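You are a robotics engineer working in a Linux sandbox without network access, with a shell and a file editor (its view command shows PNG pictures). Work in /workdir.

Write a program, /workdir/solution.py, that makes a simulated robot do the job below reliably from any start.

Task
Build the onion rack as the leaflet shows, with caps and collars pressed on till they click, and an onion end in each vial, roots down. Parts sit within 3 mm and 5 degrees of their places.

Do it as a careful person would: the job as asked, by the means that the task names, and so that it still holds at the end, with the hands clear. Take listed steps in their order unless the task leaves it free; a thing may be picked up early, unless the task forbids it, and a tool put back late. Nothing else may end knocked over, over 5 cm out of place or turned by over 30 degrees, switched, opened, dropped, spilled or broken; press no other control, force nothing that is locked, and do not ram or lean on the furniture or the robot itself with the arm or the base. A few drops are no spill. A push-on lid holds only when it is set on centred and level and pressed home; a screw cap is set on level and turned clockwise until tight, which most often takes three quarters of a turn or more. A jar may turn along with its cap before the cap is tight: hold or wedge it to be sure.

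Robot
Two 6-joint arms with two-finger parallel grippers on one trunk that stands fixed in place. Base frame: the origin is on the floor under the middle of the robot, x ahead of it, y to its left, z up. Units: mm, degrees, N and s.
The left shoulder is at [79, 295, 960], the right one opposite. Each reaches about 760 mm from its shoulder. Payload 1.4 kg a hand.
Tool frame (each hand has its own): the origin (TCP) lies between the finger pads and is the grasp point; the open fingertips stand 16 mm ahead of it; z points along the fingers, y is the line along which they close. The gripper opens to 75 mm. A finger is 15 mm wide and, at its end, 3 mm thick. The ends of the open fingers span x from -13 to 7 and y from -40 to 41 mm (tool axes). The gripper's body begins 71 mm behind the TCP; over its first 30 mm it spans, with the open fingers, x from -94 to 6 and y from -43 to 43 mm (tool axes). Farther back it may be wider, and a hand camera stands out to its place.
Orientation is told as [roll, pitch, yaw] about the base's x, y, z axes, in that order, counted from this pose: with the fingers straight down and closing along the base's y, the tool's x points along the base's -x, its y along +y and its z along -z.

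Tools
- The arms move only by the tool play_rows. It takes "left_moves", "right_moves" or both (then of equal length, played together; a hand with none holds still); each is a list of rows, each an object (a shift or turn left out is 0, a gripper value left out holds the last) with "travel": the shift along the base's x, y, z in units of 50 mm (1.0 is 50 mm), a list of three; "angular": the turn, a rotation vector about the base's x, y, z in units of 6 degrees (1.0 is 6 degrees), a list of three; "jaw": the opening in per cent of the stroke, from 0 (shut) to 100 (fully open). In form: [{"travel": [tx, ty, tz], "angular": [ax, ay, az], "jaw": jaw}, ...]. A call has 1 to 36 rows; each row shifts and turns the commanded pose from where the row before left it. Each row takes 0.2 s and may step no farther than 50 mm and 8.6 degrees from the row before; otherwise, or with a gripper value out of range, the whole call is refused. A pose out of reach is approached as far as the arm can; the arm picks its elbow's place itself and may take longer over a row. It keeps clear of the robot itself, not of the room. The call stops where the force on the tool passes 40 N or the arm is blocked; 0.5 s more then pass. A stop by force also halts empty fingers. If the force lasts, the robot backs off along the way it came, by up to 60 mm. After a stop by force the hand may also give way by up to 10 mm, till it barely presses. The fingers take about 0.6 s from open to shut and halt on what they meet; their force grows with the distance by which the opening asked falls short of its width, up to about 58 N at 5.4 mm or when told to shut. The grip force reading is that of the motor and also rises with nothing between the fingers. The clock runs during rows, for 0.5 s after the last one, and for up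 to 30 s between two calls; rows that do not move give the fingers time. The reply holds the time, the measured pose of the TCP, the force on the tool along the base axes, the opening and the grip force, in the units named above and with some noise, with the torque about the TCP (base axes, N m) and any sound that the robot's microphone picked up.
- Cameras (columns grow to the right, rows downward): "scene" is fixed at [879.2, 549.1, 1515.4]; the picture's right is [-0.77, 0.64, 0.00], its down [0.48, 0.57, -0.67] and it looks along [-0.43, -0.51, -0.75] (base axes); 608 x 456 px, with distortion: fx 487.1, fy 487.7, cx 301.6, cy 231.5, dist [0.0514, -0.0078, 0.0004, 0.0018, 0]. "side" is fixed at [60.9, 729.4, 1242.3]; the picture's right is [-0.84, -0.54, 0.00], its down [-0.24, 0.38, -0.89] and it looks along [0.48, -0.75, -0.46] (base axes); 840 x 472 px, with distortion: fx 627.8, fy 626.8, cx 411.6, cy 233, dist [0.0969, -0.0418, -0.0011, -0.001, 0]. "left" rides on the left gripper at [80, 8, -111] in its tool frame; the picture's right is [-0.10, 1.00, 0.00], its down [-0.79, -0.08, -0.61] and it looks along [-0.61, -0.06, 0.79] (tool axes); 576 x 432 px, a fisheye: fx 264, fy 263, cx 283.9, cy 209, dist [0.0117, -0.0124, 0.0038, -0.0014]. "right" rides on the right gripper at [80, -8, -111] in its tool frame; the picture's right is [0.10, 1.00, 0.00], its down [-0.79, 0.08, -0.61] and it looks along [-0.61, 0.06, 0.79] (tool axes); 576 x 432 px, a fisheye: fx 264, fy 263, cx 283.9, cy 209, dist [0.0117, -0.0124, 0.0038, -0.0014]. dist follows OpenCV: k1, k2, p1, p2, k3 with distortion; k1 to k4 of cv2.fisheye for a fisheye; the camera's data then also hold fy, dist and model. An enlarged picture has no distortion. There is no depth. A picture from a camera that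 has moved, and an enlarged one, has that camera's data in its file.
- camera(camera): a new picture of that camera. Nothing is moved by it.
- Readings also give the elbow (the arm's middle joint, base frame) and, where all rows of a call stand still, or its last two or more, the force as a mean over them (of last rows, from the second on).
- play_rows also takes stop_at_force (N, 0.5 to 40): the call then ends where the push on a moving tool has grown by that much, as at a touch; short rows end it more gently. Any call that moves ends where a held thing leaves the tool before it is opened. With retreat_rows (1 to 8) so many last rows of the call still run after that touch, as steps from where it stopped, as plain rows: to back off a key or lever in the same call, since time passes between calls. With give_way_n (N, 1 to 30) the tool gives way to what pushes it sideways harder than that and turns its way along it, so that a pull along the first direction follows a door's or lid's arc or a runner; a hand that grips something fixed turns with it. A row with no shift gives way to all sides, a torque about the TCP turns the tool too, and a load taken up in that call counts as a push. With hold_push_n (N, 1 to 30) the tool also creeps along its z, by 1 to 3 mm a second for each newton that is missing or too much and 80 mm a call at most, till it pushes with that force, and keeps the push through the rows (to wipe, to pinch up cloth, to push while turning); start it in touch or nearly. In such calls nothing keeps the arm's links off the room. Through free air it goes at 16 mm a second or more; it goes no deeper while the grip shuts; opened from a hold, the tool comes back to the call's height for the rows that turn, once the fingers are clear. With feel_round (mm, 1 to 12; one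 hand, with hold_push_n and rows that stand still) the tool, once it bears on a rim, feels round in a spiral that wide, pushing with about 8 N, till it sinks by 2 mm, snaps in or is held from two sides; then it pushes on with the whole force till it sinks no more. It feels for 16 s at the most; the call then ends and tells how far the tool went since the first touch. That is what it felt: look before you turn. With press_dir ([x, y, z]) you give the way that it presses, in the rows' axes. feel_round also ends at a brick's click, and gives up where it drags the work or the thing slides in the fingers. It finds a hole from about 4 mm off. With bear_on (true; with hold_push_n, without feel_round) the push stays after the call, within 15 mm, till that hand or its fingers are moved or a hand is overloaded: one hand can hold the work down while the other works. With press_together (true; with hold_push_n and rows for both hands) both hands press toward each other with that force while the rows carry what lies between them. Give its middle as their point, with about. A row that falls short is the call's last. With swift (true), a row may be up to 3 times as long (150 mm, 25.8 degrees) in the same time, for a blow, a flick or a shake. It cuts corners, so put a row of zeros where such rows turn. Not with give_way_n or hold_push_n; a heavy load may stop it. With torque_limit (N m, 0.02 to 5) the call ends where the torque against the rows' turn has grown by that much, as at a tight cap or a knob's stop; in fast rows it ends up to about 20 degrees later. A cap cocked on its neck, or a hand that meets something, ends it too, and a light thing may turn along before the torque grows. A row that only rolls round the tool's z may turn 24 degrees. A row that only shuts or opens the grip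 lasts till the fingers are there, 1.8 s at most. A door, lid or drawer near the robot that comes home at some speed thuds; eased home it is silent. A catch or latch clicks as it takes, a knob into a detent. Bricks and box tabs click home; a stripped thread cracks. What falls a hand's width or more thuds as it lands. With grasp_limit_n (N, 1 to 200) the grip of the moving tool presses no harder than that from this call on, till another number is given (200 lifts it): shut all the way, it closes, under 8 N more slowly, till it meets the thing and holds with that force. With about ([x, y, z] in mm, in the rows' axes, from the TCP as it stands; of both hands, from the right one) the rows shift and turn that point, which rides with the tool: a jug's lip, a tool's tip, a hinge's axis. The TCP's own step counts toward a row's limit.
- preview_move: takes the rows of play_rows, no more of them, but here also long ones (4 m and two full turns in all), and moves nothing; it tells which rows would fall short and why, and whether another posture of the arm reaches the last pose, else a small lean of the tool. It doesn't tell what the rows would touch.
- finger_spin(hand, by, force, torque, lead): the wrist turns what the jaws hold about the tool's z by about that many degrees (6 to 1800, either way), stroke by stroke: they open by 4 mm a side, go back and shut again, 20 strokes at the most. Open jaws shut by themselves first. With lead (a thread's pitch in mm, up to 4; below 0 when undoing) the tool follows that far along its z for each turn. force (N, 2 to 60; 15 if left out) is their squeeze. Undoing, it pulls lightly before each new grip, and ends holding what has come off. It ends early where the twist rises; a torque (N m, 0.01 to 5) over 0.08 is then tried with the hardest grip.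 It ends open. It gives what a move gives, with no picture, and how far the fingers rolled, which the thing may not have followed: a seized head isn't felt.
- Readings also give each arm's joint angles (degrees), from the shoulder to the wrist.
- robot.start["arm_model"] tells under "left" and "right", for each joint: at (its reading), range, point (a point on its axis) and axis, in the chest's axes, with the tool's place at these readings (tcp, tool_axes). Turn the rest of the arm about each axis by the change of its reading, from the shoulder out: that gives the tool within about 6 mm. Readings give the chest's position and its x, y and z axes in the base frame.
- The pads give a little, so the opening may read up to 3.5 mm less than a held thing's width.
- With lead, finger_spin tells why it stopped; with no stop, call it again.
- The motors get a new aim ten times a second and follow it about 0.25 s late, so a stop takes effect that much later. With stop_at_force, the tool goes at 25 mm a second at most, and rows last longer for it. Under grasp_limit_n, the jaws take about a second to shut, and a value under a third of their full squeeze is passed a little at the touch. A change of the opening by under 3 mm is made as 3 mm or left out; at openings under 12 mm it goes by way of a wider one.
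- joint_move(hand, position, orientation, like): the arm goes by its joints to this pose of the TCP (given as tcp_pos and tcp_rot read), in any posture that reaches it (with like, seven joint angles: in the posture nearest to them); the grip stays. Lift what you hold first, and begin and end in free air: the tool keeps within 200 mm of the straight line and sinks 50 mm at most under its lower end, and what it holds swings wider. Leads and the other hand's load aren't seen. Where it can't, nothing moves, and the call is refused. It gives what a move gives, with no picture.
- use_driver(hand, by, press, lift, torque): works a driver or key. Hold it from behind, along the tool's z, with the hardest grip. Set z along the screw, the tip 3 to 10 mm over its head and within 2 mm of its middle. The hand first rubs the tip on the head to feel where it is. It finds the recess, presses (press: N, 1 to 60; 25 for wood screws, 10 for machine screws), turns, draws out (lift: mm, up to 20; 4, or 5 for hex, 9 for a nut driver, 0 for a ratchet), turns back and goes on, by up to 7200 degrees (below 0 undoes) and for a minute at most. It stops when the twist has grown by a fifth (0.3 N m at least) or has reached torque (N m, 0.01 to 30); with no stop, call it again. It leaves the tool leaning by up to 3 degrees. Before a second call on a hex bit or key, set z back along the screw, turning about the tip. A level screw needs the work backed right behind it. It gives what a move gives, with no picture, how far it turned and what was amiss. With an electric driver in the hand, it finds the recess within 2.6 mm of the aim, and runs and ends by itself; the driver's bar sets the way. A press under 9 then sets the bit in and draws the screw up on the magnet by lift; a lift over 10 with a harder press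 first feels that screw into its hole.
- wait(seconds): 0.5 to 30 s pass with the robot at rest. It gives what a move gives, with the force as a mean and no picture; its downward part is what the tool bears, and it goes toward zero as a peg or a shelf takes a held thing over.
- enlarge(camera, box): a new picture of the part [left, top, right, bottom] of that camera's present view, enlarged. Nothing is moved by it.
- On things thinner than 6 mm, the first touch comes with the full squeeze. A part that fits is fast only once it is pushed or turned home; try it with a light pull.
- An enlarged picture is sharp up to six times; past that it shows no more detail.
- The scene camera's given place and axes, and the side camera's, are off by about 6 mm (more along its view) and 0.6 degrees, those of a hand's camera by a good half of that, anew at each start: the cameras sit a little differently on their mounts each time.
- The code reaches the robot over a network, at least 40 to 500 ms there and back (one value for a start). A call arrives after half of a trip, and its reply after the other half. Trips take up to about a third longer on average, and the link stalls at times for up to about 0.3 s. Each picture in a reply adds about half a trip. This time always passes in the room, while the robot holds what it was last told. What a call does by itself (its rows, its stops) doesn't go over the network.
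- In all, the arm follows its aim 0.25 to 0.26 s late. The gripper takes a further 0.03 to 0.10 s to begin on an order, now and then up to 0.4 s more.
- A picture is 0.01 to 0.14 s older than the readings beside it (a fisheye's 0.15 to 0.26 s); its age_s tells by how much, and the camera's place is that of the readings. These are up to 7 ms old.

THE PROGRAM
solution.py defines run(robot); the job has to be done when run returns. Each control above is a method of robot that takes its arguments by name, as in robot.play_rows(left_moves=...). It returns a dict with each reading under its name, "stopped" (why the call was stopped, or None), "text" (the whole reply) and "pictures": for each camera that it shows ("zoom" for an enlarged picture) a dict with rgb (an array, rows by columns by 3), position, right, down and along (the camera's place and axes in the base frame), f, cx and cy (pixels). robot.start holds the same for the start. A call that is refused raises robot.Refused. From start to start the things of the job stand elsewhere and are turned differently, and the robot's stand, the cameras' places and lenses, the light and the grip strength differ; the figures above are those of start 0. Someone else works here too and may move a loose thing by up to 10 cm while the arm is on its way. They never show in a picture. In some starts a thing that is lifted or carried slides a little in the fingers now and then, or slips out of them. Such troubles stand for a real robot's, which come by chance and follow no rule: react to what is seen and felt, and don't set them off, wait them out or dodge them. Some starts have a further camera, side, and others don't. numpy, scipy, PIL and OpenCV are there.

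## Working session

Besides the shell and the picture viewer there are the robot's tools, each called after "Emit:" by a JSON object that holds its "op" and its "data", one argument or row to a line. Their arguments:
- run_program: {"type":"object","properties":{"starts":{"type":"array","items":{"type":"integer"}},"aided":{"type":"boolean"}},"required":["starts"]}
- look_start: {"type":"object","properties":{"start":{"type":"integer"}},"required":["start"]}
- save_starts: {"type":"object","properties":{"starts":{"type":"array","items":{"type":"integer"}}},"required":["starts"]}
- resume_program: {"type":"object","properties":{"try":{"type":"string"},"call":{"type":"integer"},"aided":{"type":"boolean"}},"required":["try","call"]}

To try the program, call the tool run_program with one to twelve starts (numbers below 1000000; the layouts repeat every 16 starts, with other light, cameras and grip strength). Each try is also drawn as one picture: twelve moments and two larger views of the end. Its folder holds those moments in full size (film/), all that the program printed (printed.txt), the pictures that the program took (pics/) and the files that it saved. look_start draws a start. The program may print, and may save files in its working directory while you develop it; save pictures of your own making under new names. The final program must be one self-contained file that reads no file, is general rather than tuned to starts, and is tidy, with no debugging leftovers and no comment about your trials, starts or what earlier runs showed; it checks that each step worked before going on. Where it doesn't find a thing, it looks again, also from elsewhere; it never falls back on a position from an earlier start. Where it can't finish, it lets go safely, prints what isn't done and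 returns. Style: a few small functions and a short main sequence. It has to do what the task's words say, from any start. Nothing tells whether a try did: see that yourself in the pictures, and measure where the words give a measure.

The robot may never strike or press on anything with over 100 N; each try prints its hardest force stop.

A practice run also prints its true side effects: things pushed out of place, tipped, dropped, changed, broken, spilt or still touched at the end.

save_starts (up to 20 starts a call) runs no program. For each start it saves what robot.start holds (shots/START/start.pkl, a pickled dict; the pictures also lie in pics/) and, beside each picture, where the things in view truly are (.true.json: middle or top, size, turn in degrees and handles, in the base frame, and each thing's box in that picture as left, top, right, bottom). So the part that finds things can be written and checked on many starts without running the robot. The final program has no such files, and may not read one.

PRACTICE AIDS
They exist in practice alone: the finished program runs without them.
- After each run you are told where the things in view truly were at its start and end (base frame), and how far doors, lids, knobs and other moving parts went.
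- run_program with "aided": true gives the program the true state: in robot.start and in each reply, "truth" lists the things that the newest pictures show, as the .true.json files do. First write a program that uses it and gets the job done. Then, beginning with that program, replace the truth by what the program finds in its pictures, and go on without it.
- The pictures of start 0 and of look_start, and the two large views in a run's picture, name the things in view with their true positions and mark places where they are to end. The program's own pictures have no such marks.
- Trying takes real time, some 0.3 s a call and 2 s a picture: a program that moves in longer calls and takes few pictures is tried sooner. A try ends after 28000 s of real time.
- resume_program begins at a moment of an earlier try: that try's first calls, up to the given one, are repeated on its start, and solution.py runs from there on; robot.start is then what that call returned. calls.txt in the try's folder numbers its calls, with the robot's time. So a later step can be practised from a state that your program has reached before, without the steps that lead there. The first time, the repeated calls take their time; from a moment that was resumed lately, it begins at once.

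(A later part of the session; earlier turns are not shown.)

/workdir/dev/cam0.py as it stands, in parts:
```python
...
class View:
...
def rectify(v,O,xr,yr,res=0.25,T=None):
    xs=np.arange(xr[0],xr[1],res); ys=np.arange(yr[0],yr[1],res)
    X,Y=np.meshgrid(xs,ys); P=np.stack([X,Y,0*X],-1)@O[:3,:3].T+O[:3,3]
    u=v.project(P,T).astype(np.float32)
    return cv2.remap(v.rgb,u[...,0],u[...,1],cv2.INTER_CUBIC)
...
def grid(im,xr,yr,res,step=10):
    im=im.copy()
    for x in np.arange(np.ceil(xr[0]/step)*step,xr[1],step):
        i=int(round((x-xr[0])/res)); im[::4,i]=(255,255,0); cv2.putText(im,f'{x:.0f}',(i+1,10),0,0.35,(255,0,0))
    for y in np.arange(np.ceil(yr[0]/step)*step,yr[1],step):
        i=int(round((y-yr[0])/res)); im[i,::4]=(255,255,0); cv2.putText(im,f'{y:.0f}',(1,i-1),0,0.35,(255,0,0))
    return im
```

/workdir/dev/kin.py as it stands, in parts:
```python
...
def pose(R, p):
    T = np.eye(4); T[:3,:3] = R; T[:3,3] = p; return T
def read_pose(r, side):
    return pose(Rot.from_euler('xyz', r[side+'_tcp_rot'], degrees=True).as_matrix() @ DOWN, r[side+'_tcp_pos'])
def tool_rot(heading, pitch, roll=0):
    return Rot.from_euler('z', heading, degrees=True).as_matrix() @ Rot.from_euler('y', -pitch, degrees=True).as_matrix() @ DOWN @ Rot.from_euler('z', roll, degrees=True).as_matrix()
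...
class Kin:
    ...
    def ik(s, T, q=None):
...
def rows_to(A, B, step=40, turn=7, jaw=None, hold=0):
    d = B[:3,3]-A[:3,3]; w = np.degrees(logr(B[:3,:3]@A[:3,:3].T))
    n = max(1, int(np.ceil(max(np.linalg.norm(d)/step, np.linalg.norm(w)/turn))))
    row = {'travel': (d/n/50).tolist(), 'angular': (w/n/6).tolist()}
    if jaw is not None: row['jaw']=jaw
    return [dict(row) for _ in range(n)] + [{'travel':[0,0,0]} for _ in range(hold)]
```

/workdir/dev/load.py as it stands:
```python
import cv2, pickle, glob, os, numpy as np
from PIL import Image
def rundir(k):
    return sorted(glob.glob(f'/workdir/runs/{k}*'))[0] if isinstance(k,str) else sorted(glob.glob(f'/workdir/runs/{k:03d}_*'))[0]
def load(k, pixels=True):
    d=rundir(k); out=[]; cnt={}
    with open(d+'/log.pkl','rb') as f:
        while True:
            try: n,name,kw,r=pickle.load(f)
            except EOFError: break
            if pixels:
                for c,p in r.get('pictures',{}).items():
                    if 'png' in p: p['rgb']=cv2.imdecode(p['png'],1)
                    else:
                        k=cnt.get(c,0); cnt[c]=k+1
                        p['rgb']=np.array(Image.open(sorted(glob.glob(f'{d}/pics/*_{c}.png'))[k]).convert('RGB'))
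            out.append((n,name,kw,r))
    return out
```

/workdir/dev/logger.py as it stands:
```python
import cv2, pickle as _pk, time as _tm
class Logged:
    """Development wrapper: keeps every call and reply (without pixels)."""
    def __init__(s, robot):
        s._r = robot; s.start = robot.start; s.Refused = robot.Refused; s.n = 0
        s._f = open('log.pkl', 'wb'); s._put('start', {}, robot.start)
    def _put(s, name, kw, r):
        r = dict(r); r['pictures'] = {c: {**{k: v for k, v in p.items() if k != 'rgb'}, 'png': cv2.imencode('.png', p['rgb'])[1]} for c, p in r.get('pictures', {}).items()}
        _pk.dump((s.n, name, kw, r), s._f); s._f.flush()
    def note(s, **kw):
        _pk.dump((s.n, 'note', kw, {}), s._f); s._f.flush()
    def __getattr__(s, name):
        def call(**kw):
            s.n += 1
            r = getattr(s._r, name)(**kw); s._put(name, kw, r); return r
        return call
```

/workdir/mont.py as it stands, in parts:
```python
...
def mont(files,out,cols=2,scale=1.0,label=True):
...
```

```bash
cd /workdir
cat > dev/exp3.py <<'E'
def run(robot):
    robot=Logged(robot); r=robot.start
    side='left'; cmd=read_pose(r,side); K=Kin(r,side)
    cams=r['pictures']
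    def go(B,**kw):
        nonlocal cmd
        print(K.ik(B))
        r=robot.play_rows(left_moves=rows_to(cmd,B,hold=3,**kw)); cmd=B
        if r['stopped']: print(r['text'])
        return r
    def zoom(cam,P,half):
        p=robot.camera(camera=cam)['pictures'][cam] if cam in('left','right') else cams[cam]
        X=(np.array(P)-p['position'])@np.array([p['right'],p['down'],p['along']]).T
        if p['model']=='fisheye':
            rr=np.hypot(X[0],X[1]); u=X[:2]/rr*np.arctan2(rr,X[2])*p['f']+[p['cx'],p['cy']]
        else: u=X[:2]/X[2]*p['f']+[p['cx'],p['cy']]
        h=half*p['f']/np.linalg.norm(X); H,W=p['rgb'].shape[:2]
        a=1 if p['model']=='fisheye' else W/H
        robot.enlarge(camera=cam,box=[int(max(0,u[0]-h*a)),int(max(0,u[1]-h)),int(min(W,u[0]+h*a)),int(min(H,u[1]+h))])
    p=np.array([430,230,930.]); d=p+[0,0,80]-cams['side']['position']; d/=np.linalg.norm(d)
    h=np.cross([0,0,1],d); h/=np.linalg.norm(h); z=np.cross(h,d); z*=-np.sign(z[2])
    for jaw in(100,0):
        R=np.array([np.cross(-d,z),-d,z]).T
        r=go(pose(R,p),jaw=jaw); robot.note(what='yview'); zoom('side',p-90*z,170)
    for jaw in(0,100):
        R=np.array([-d,np.cross(z,-d),z]).T
        r=go(pose(R,p),jaw=jaw); robot.note(what='xview'); zoom('side',p-90*z,170)
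    go(pose(tool_rot(0,0),[400,250,950]))
    for jaw in(100,70,40,20,0):
        r=go(cmd,jaw=jaw); robot.note(what='fingers')
        robot.enlarge(camera='left',box=[184,130,384,330])
    r=go(cmd,jaw=100)
    robot.enlarge(camera='right',box=[184,130,384,330])
    for name,c,half in(('post',[412,254,780],55),('cap',[508,300,749],25),('vial',[402,308,784],55),('collar',[419,-3,749],25),('onion',[566,-311,759],80)):
        robot.note(what=name); zoom('side',c,half)
    for name,c,half,hd,pt,off in(('post',[412,254,780],55,0,25,[10,0,110]),('vial',[523,196,784],60,-15,35,[0,0,95]),('cap',[508,300,749],25,20,35,[0,0,120]),('collar',[419,-3,749],30,-30,15,[0,0,120]),('socket',[518,90,768],45,-25,30,[0,0,100])):
        go(pose(tool_rot(hd,pt),np.add(c,off))); robot.note(what=name); zoom('left',c,half)
E
cat dev/kin.py dev/logger.py dev/exp3.py > solution.py
```

```text
(no output)
```

Emit:
{"op": "run_program", "data": {
  "starts": [0]
}}

```text
start 0: the program ran to its end; ended at 37 s after 41 calls; force stops 0; side effects: none; picture: runs/005_start0/film.png
truly, at the start (base frame, mm): slate base middle [530.0, -42.0, 754.0], turned -85.0 degrees; square post middle [412.0, 254.0, 780.0], turned -178.0 degrees; square post middle [413.0, -72.0, 780.0], turned -63.0 degrees; vial rail middle [686.0, 40.0, 758.0], turned -96.0 degrees; growing vial middle [402.0, 308.0, 784.0], turned -152.0 degrees; green onion end middle [566.0, -311.0, 759.0], turned -66.0 degrees; growing vial middle [415.0, 102.0, 784.0], turned -112.0 degrees; green onion end middle [583.0, -347.0, 759.0], turned -66.0 degrees; growing vial middle [594.0, 347.0, 784.0], turned -93.0 degrees; green onion end middle [599.0, -383.0, 759.0], turned -66.0 degrees; growing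 vial middle [523.0, 196.0, 784.0], turned 36.0 degrees; green onion end middle [616.0, -420.0, 759.0], turned -66.0 degrees; post cap middle [508.0, 300.0, 749.0], turned -124.0 degrees; post cap middle [772.0, 238.0, 749.0], turned -21.0 degrees; vial collar middle [419.0, -3.0, 749.0], turned -123.0 degrees; vial collar middle [429.0, -215.0, 749.0], turned -176.0 degrees
truly, at the end (base frame, mm): slate base middle [530.0, -42.0, 754.0], turned -85.0 degrees; square post middle [412.0, 254.0, 780.0], turned -178.0 degrees; square post middle [413.0, -72.0, 780.0], turned -63.0 degrees; vial rail middle [686.0, 40.0, 758.0], turned -96.0 degrees; growing vial middle [402.0, 308.0, 784.0], turned -152.0 degrees; green onion end middle [566.0, -311.0, 759.0], turned -66.0 degrees; growing vial middle [415.0, 102.0, 784.0], turned -112.0 degrees; green onion end middle [583.0, -347.0, 759.0], turned -66.0 degrees; growing vial middle [594.0, 347.0, 784.0], turned -93.0 degrees; green onion end middle [599.0, -383.0, 759.0], turned -66.0 degrees; growing vial middle [523.0, 196.0, 784.0], turned 36.0 degrees; green onion end middle [616.0, -420.0, 759.0], turned -66.0 degrees; post cap middle [508.0, 300.0, 749.0], turned -124.0 degrees; post cap middle [772.0, 238.0, 749.0], turned -21.0 degrees; vial collar middle [419.0, -3.0, 749.0], turned -123.0 degrees; vial collar middle [429.0, -215.0, 749.0], turned -176.0 degrees
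(array([0.20368355, 0.85183788, 0.85327681, 1.53588974, 1.8067818 ,
       0.8723217 ]), np.float64(54.262256565637315))
(array([0.20368355, 0.85183788, 0.85327681, 1.53588974, 1.8067818 ,
       0.8723217 ]), np.float64(54.262256565637315))
(array([ 0.33674752,  0.89136541,  0.84722352,  1.53588974,  1.76932926,
       -0.5677985 ]), np.float64(51.35238397611888))
(array([ 0.33674752,  0.89136541,  0.84722352,  1.53588974,  1.76932926,
       -0.5677985 ]), np.float64(51.35238397611888))
(array([0.12990236, 0.4497106 , 1.39073698, 1.30103267, 1.57078647,
       0.12982001]), np.float64(0.005924507574672581))
(array([0.12990236, 0.4497106 , 1.39073698, 1.30103267, 1.57078647,
       0.12982001]), np.float64(0.005924507574672581))
(array([0.12990236, 0.4497106 , 1.39073698, 1.30103267, 1.57078647,
       0.12982001]), np.float64(0.005924507574672581))
(array([0.12990236, 0.4497106 , 1.39073698, 1.30103267, 1.57078647,
       0.12982001]), np.float64(0.005924507574672581))
(array([0.12990236, 0.4497106 , 1.39073698, 1.30103267, 1.57078647,
       0.12982001]), np.float64(0.005924507574672581))
(array([0.12990236, 0.4497106 , 1.39073698, 1.30103267, 1.57078647,
       0.12982001]), np.float64(0.005924507574672581))
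(array([0.12990236, 0.4497106 , 1.39073698, 1.30103267, 1.57078647,
       0.12982001]), np.float64(0.005924507574672581))
(array([0.1383229 , 0.18630007, 2.00190662, 0.52061721, 1.62905984,
       0.12542414]), np.float64(0.0015731748994667226))
(array([ 0.21557245,  0.4662184 ,  1.72980124,  0.33504298,  1.54425259,
       -0.03794852]), np.float64(0.04074179103659223))
(array([0.05205249, 0.40935273, 1.85070065, 0.3088386 , 1.79661411,
       0.33427743]), np.float64(0.0006638510577579445))
(array([0.70185226, 0.75538535, 1.21324637, 0.91496461, 1.61667428,
       0.17221501]), np.float64(0.01878420669141097))
(array([ 0.42981805,  0.64985613,  1.45089892,  0.51709051,  1.56749843,
       -0.00571541]), np.float64(0.01815160462172698))
```

```bash
cd /workdir/dev; cat ../runs/005_start0/printed.txt | cut -c1-150 | head -20; python3 - <<'E'
from fit0 import *; from load import *
L=load(5); ims=[]
for i,(n,name,kw,r) in enumerate(L):
    if name=='note' and kw['what'] in('yview','xview'):
        v=View(L[i+1][3]['pictures']['zoom']); T=read_pose(L[i-1][3],'left')
        # plane axes
        R=T[:3,:3]
        O=pose(np.array([R[:,0],R[:,2],-R[:,1]]).T if kw['what']=='yview' else np.array([R[:,1],R[:,2],R[:,0]]).T, T[:3,3]+(R[:,0]*-44 if kw['what']=='xview' else 0))
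        xr=(-140,120) if kw['what']=='yview' else (-130,130)
        im=rectify(v,O,xr,(-220,40),0.35); im=np.uint8(255*(im/255.)**0.6)
        ims.append(grid(im,xr,(-220,40),0.35,20))
Image.fromarray(np.vstack([np.hstack(ims[:2]),np.hstack(ims[2:])])).save('../pics/a.png')
E
```

```text
(array([0.20368355, 0.85183788, 0.85327681, 1.53588974, 1.8067818 ,
       0.8723217 ]), np.float64(54.262256565637315))
(array([0.20368355, 0.85183788, 0.85327681, 1.53588974, 1.8067818 ,
       0.8723217 ]), np.float64(54.262256565637315))
(array([ 0.33674752,  0.89136541,  0.84722352,  1.53588974,  1.76932926,
       -0.5677985 ]), np.float64(51.35238397611888))
(array([ 0.33674752,  0.89136541,  0.84722352,  1.53588974,  1.76932926,
       -0.5677985 ]), np.float64(51.35238397611888))
(array([0.12990236, 0.4497106 , 1.39073698, 1.30103267, 1.57078647,
       0.12982001]), np.float64(0.005924507574672581))
(array([0.12990236, 0.4497106 , 1.39073698, 1.30103267, 1.57078647,
       0.12982001]), np.float64(0.005924507574672581))
(array([0.12990236, 0.4497106 , 1.39073698, 1.30103267, 1.57078647,
       0.12982001]), np.float64(0.005924507574672581))
(array([0.12990236, 0.4497106 , 1.39073698, 1.30103267, 1.57078647,
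       0.12982001]), np.float64(0.005924507574672581))
(array([0.12990236, 0.4497106 , 1.39073698, 1.30103267, 1.57078647,
       0.12982001]), np.float64(0.005924507574672581))
(array([0.12990236, 0.4497106 , 1.39073698, 1.30103267, 1.57078647,
       0.12982001]), np.float64(0.005924507574672581))
```

View /workdir/pics/a.png

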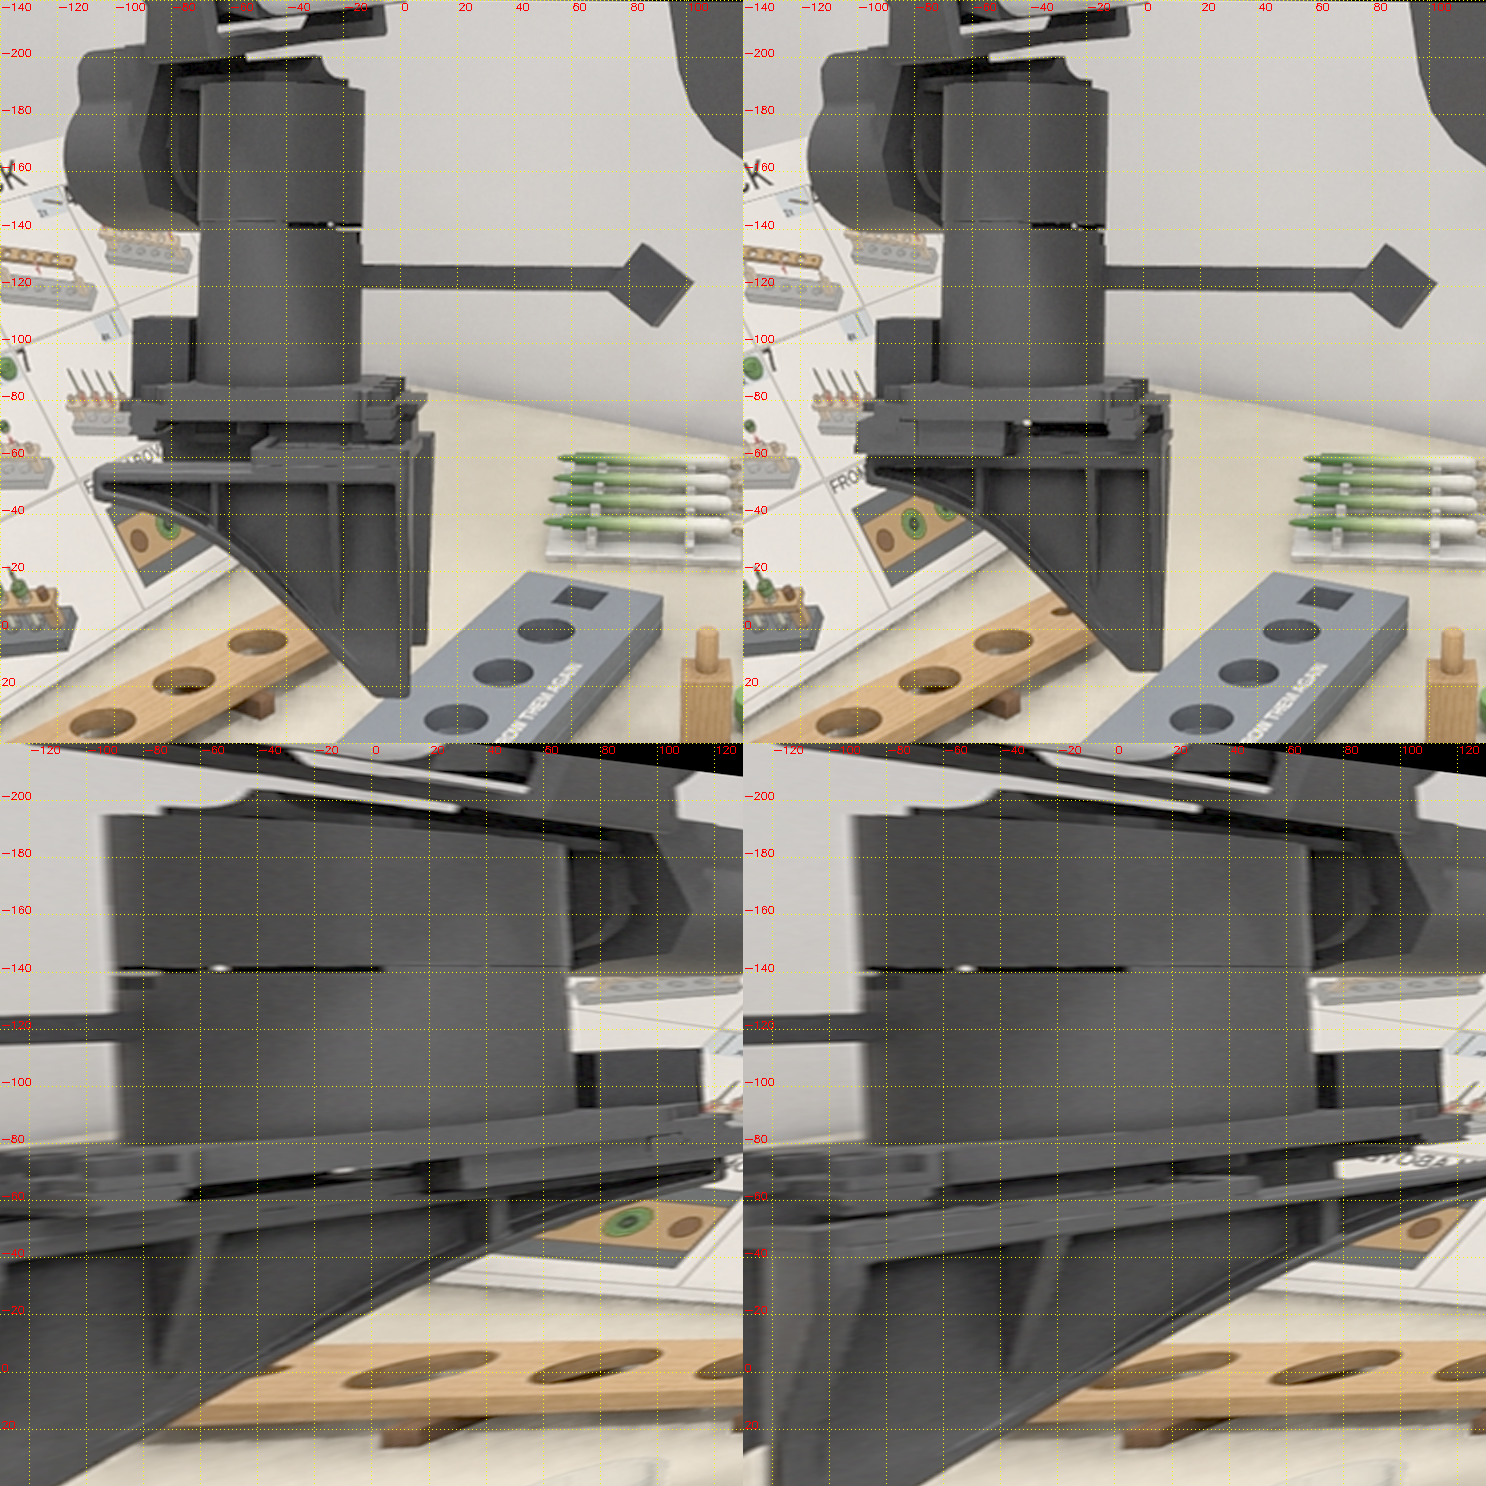

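```bash
cd /workdir/dev; python3 - <<'E'
from fit0 import *; from load import *
import sys; sys.path.append('..'); from mont import mont
L=load(5); Z=[r['pictures']['zoom']['rgb'] for n,name,kw,r in L if name=='enlarge']
print([r['left_finger_gap'] for n,name,kw,r in L if name=='play_rows'])
mont([np.uint8(255*(z/255.)**0.6) for z in Z[4:10]],'../pics/a.png',3,0.9)
mont([z[:,130:710] if z.shape[1]>600 else z for z in Z[10:14]+Z[15:20]],'../pics/b.png',3,1)
E
```

```text
[75.1, 0.0, 0.0, 74.8, 74.8, 74.8, 52.8, 29.6, 14.8, 0.0, 75.1, 75.1, 75.1, 75.1, 75.1, 75.1]
```

View /workdir/pics/a.png

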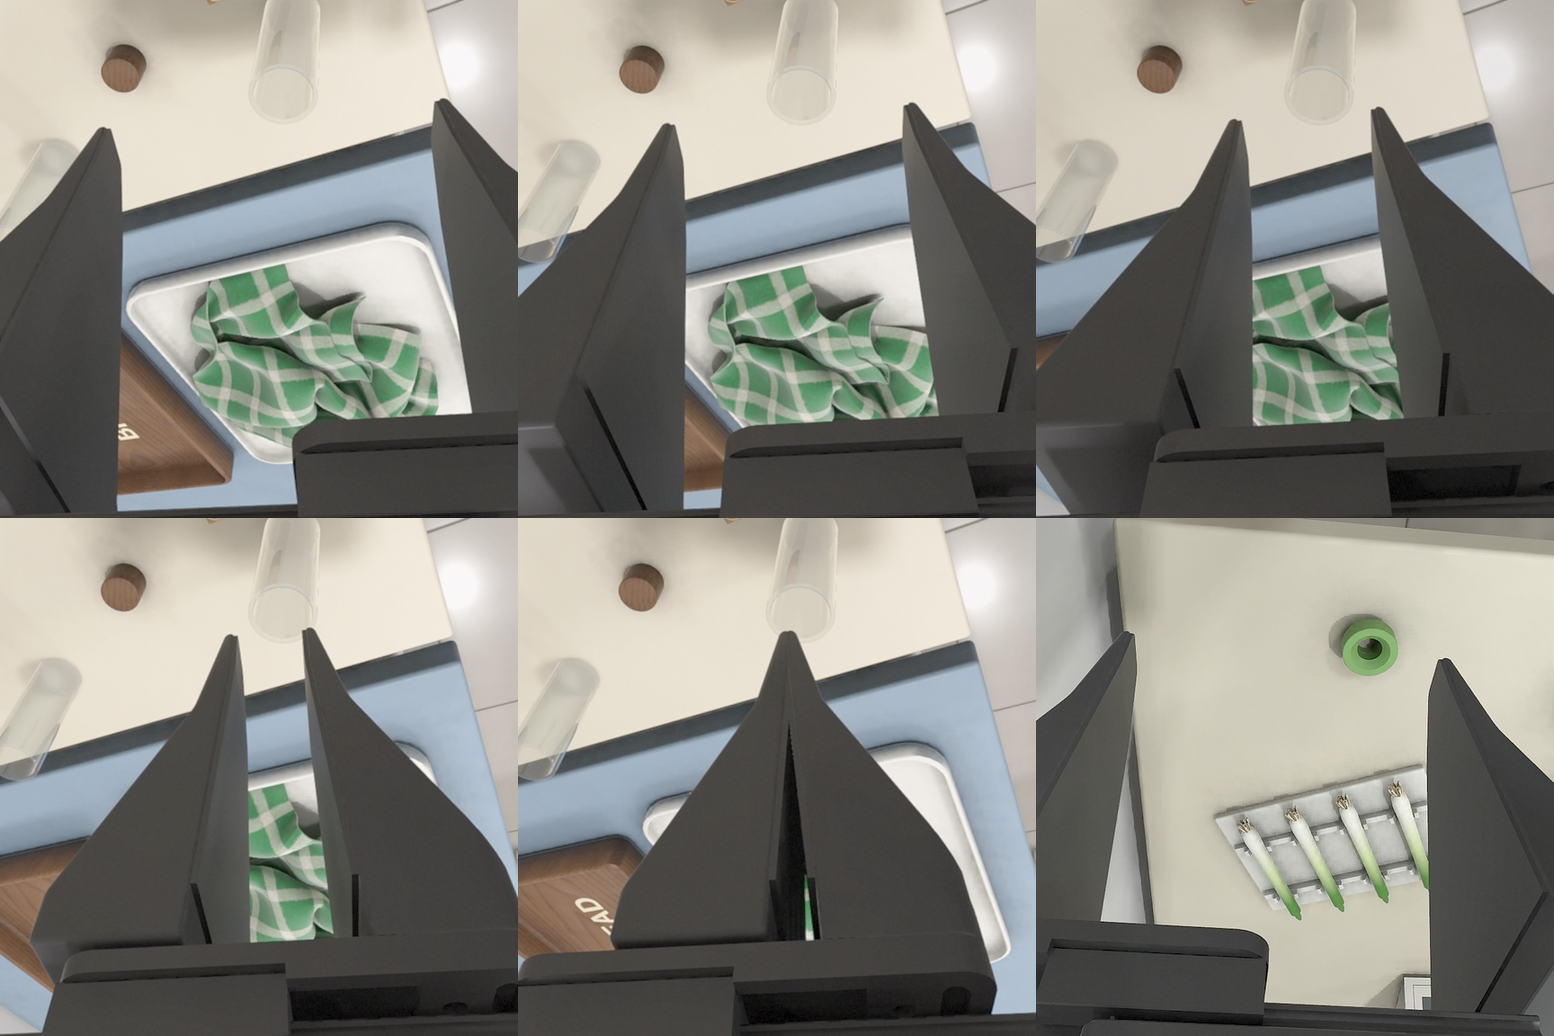

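View /workdir/pics/b.png

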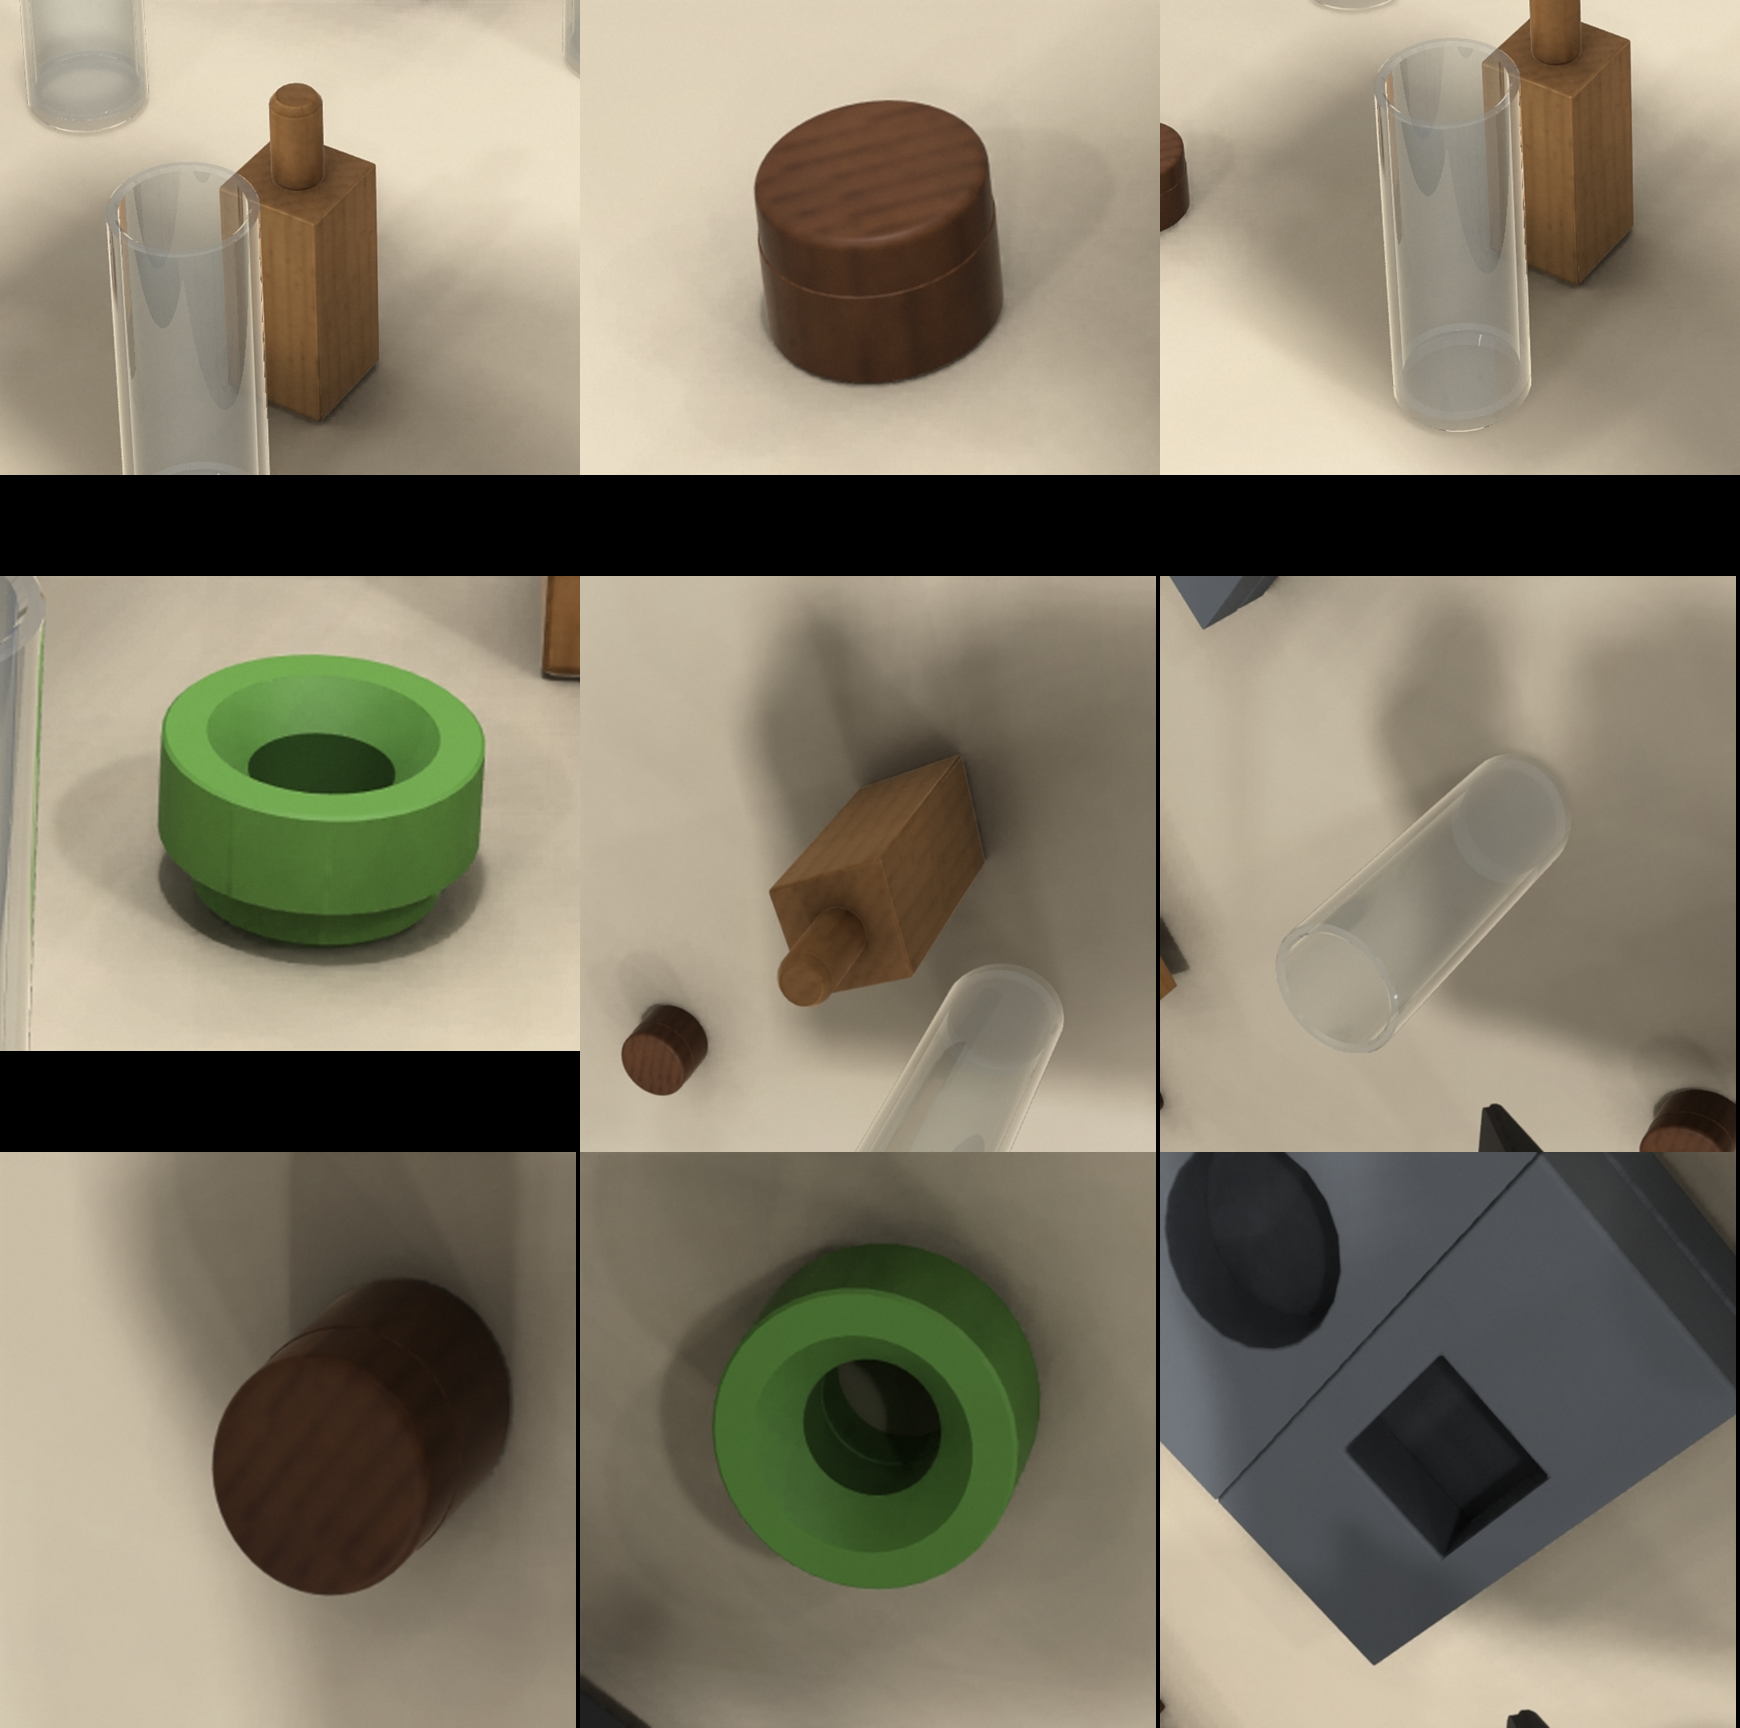

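```bash
cd /workdir
cd dev; python3 - <<'E'
from fit0 import *; from load import *
import sys,pickle; sys.path.append('..'); from mont import mont
ims=[]
for i in (1,5,7,9,12,13):
    s=pickle.load(open(f'../shots/{i}/start.pkl','rb')); rgb=s['pictures']['left']['rgb'][60:330]
    F=np.log(cv2.GaussianBlur(rgb.astype(np.float32),(0,0),1.0)+6)
    rb=F[...,0]-F[...,2]; g=F[...,1]-(F[...,0]+F[...,2])/2
    ims+= [rgb, cv2.cvtColor(np.uint8(np.clip((rb-0.0)*600,0,255)),cv2.COLOR_GRAY2RGB), cv2.cvtColor(np.uint8(np.clip((g+.02)*2000,0,255)),cv2.COLOR_GRAY2RGB)]
mont(ims,'../pics/a.png',3,1)
E
```

```text
(no output)
```

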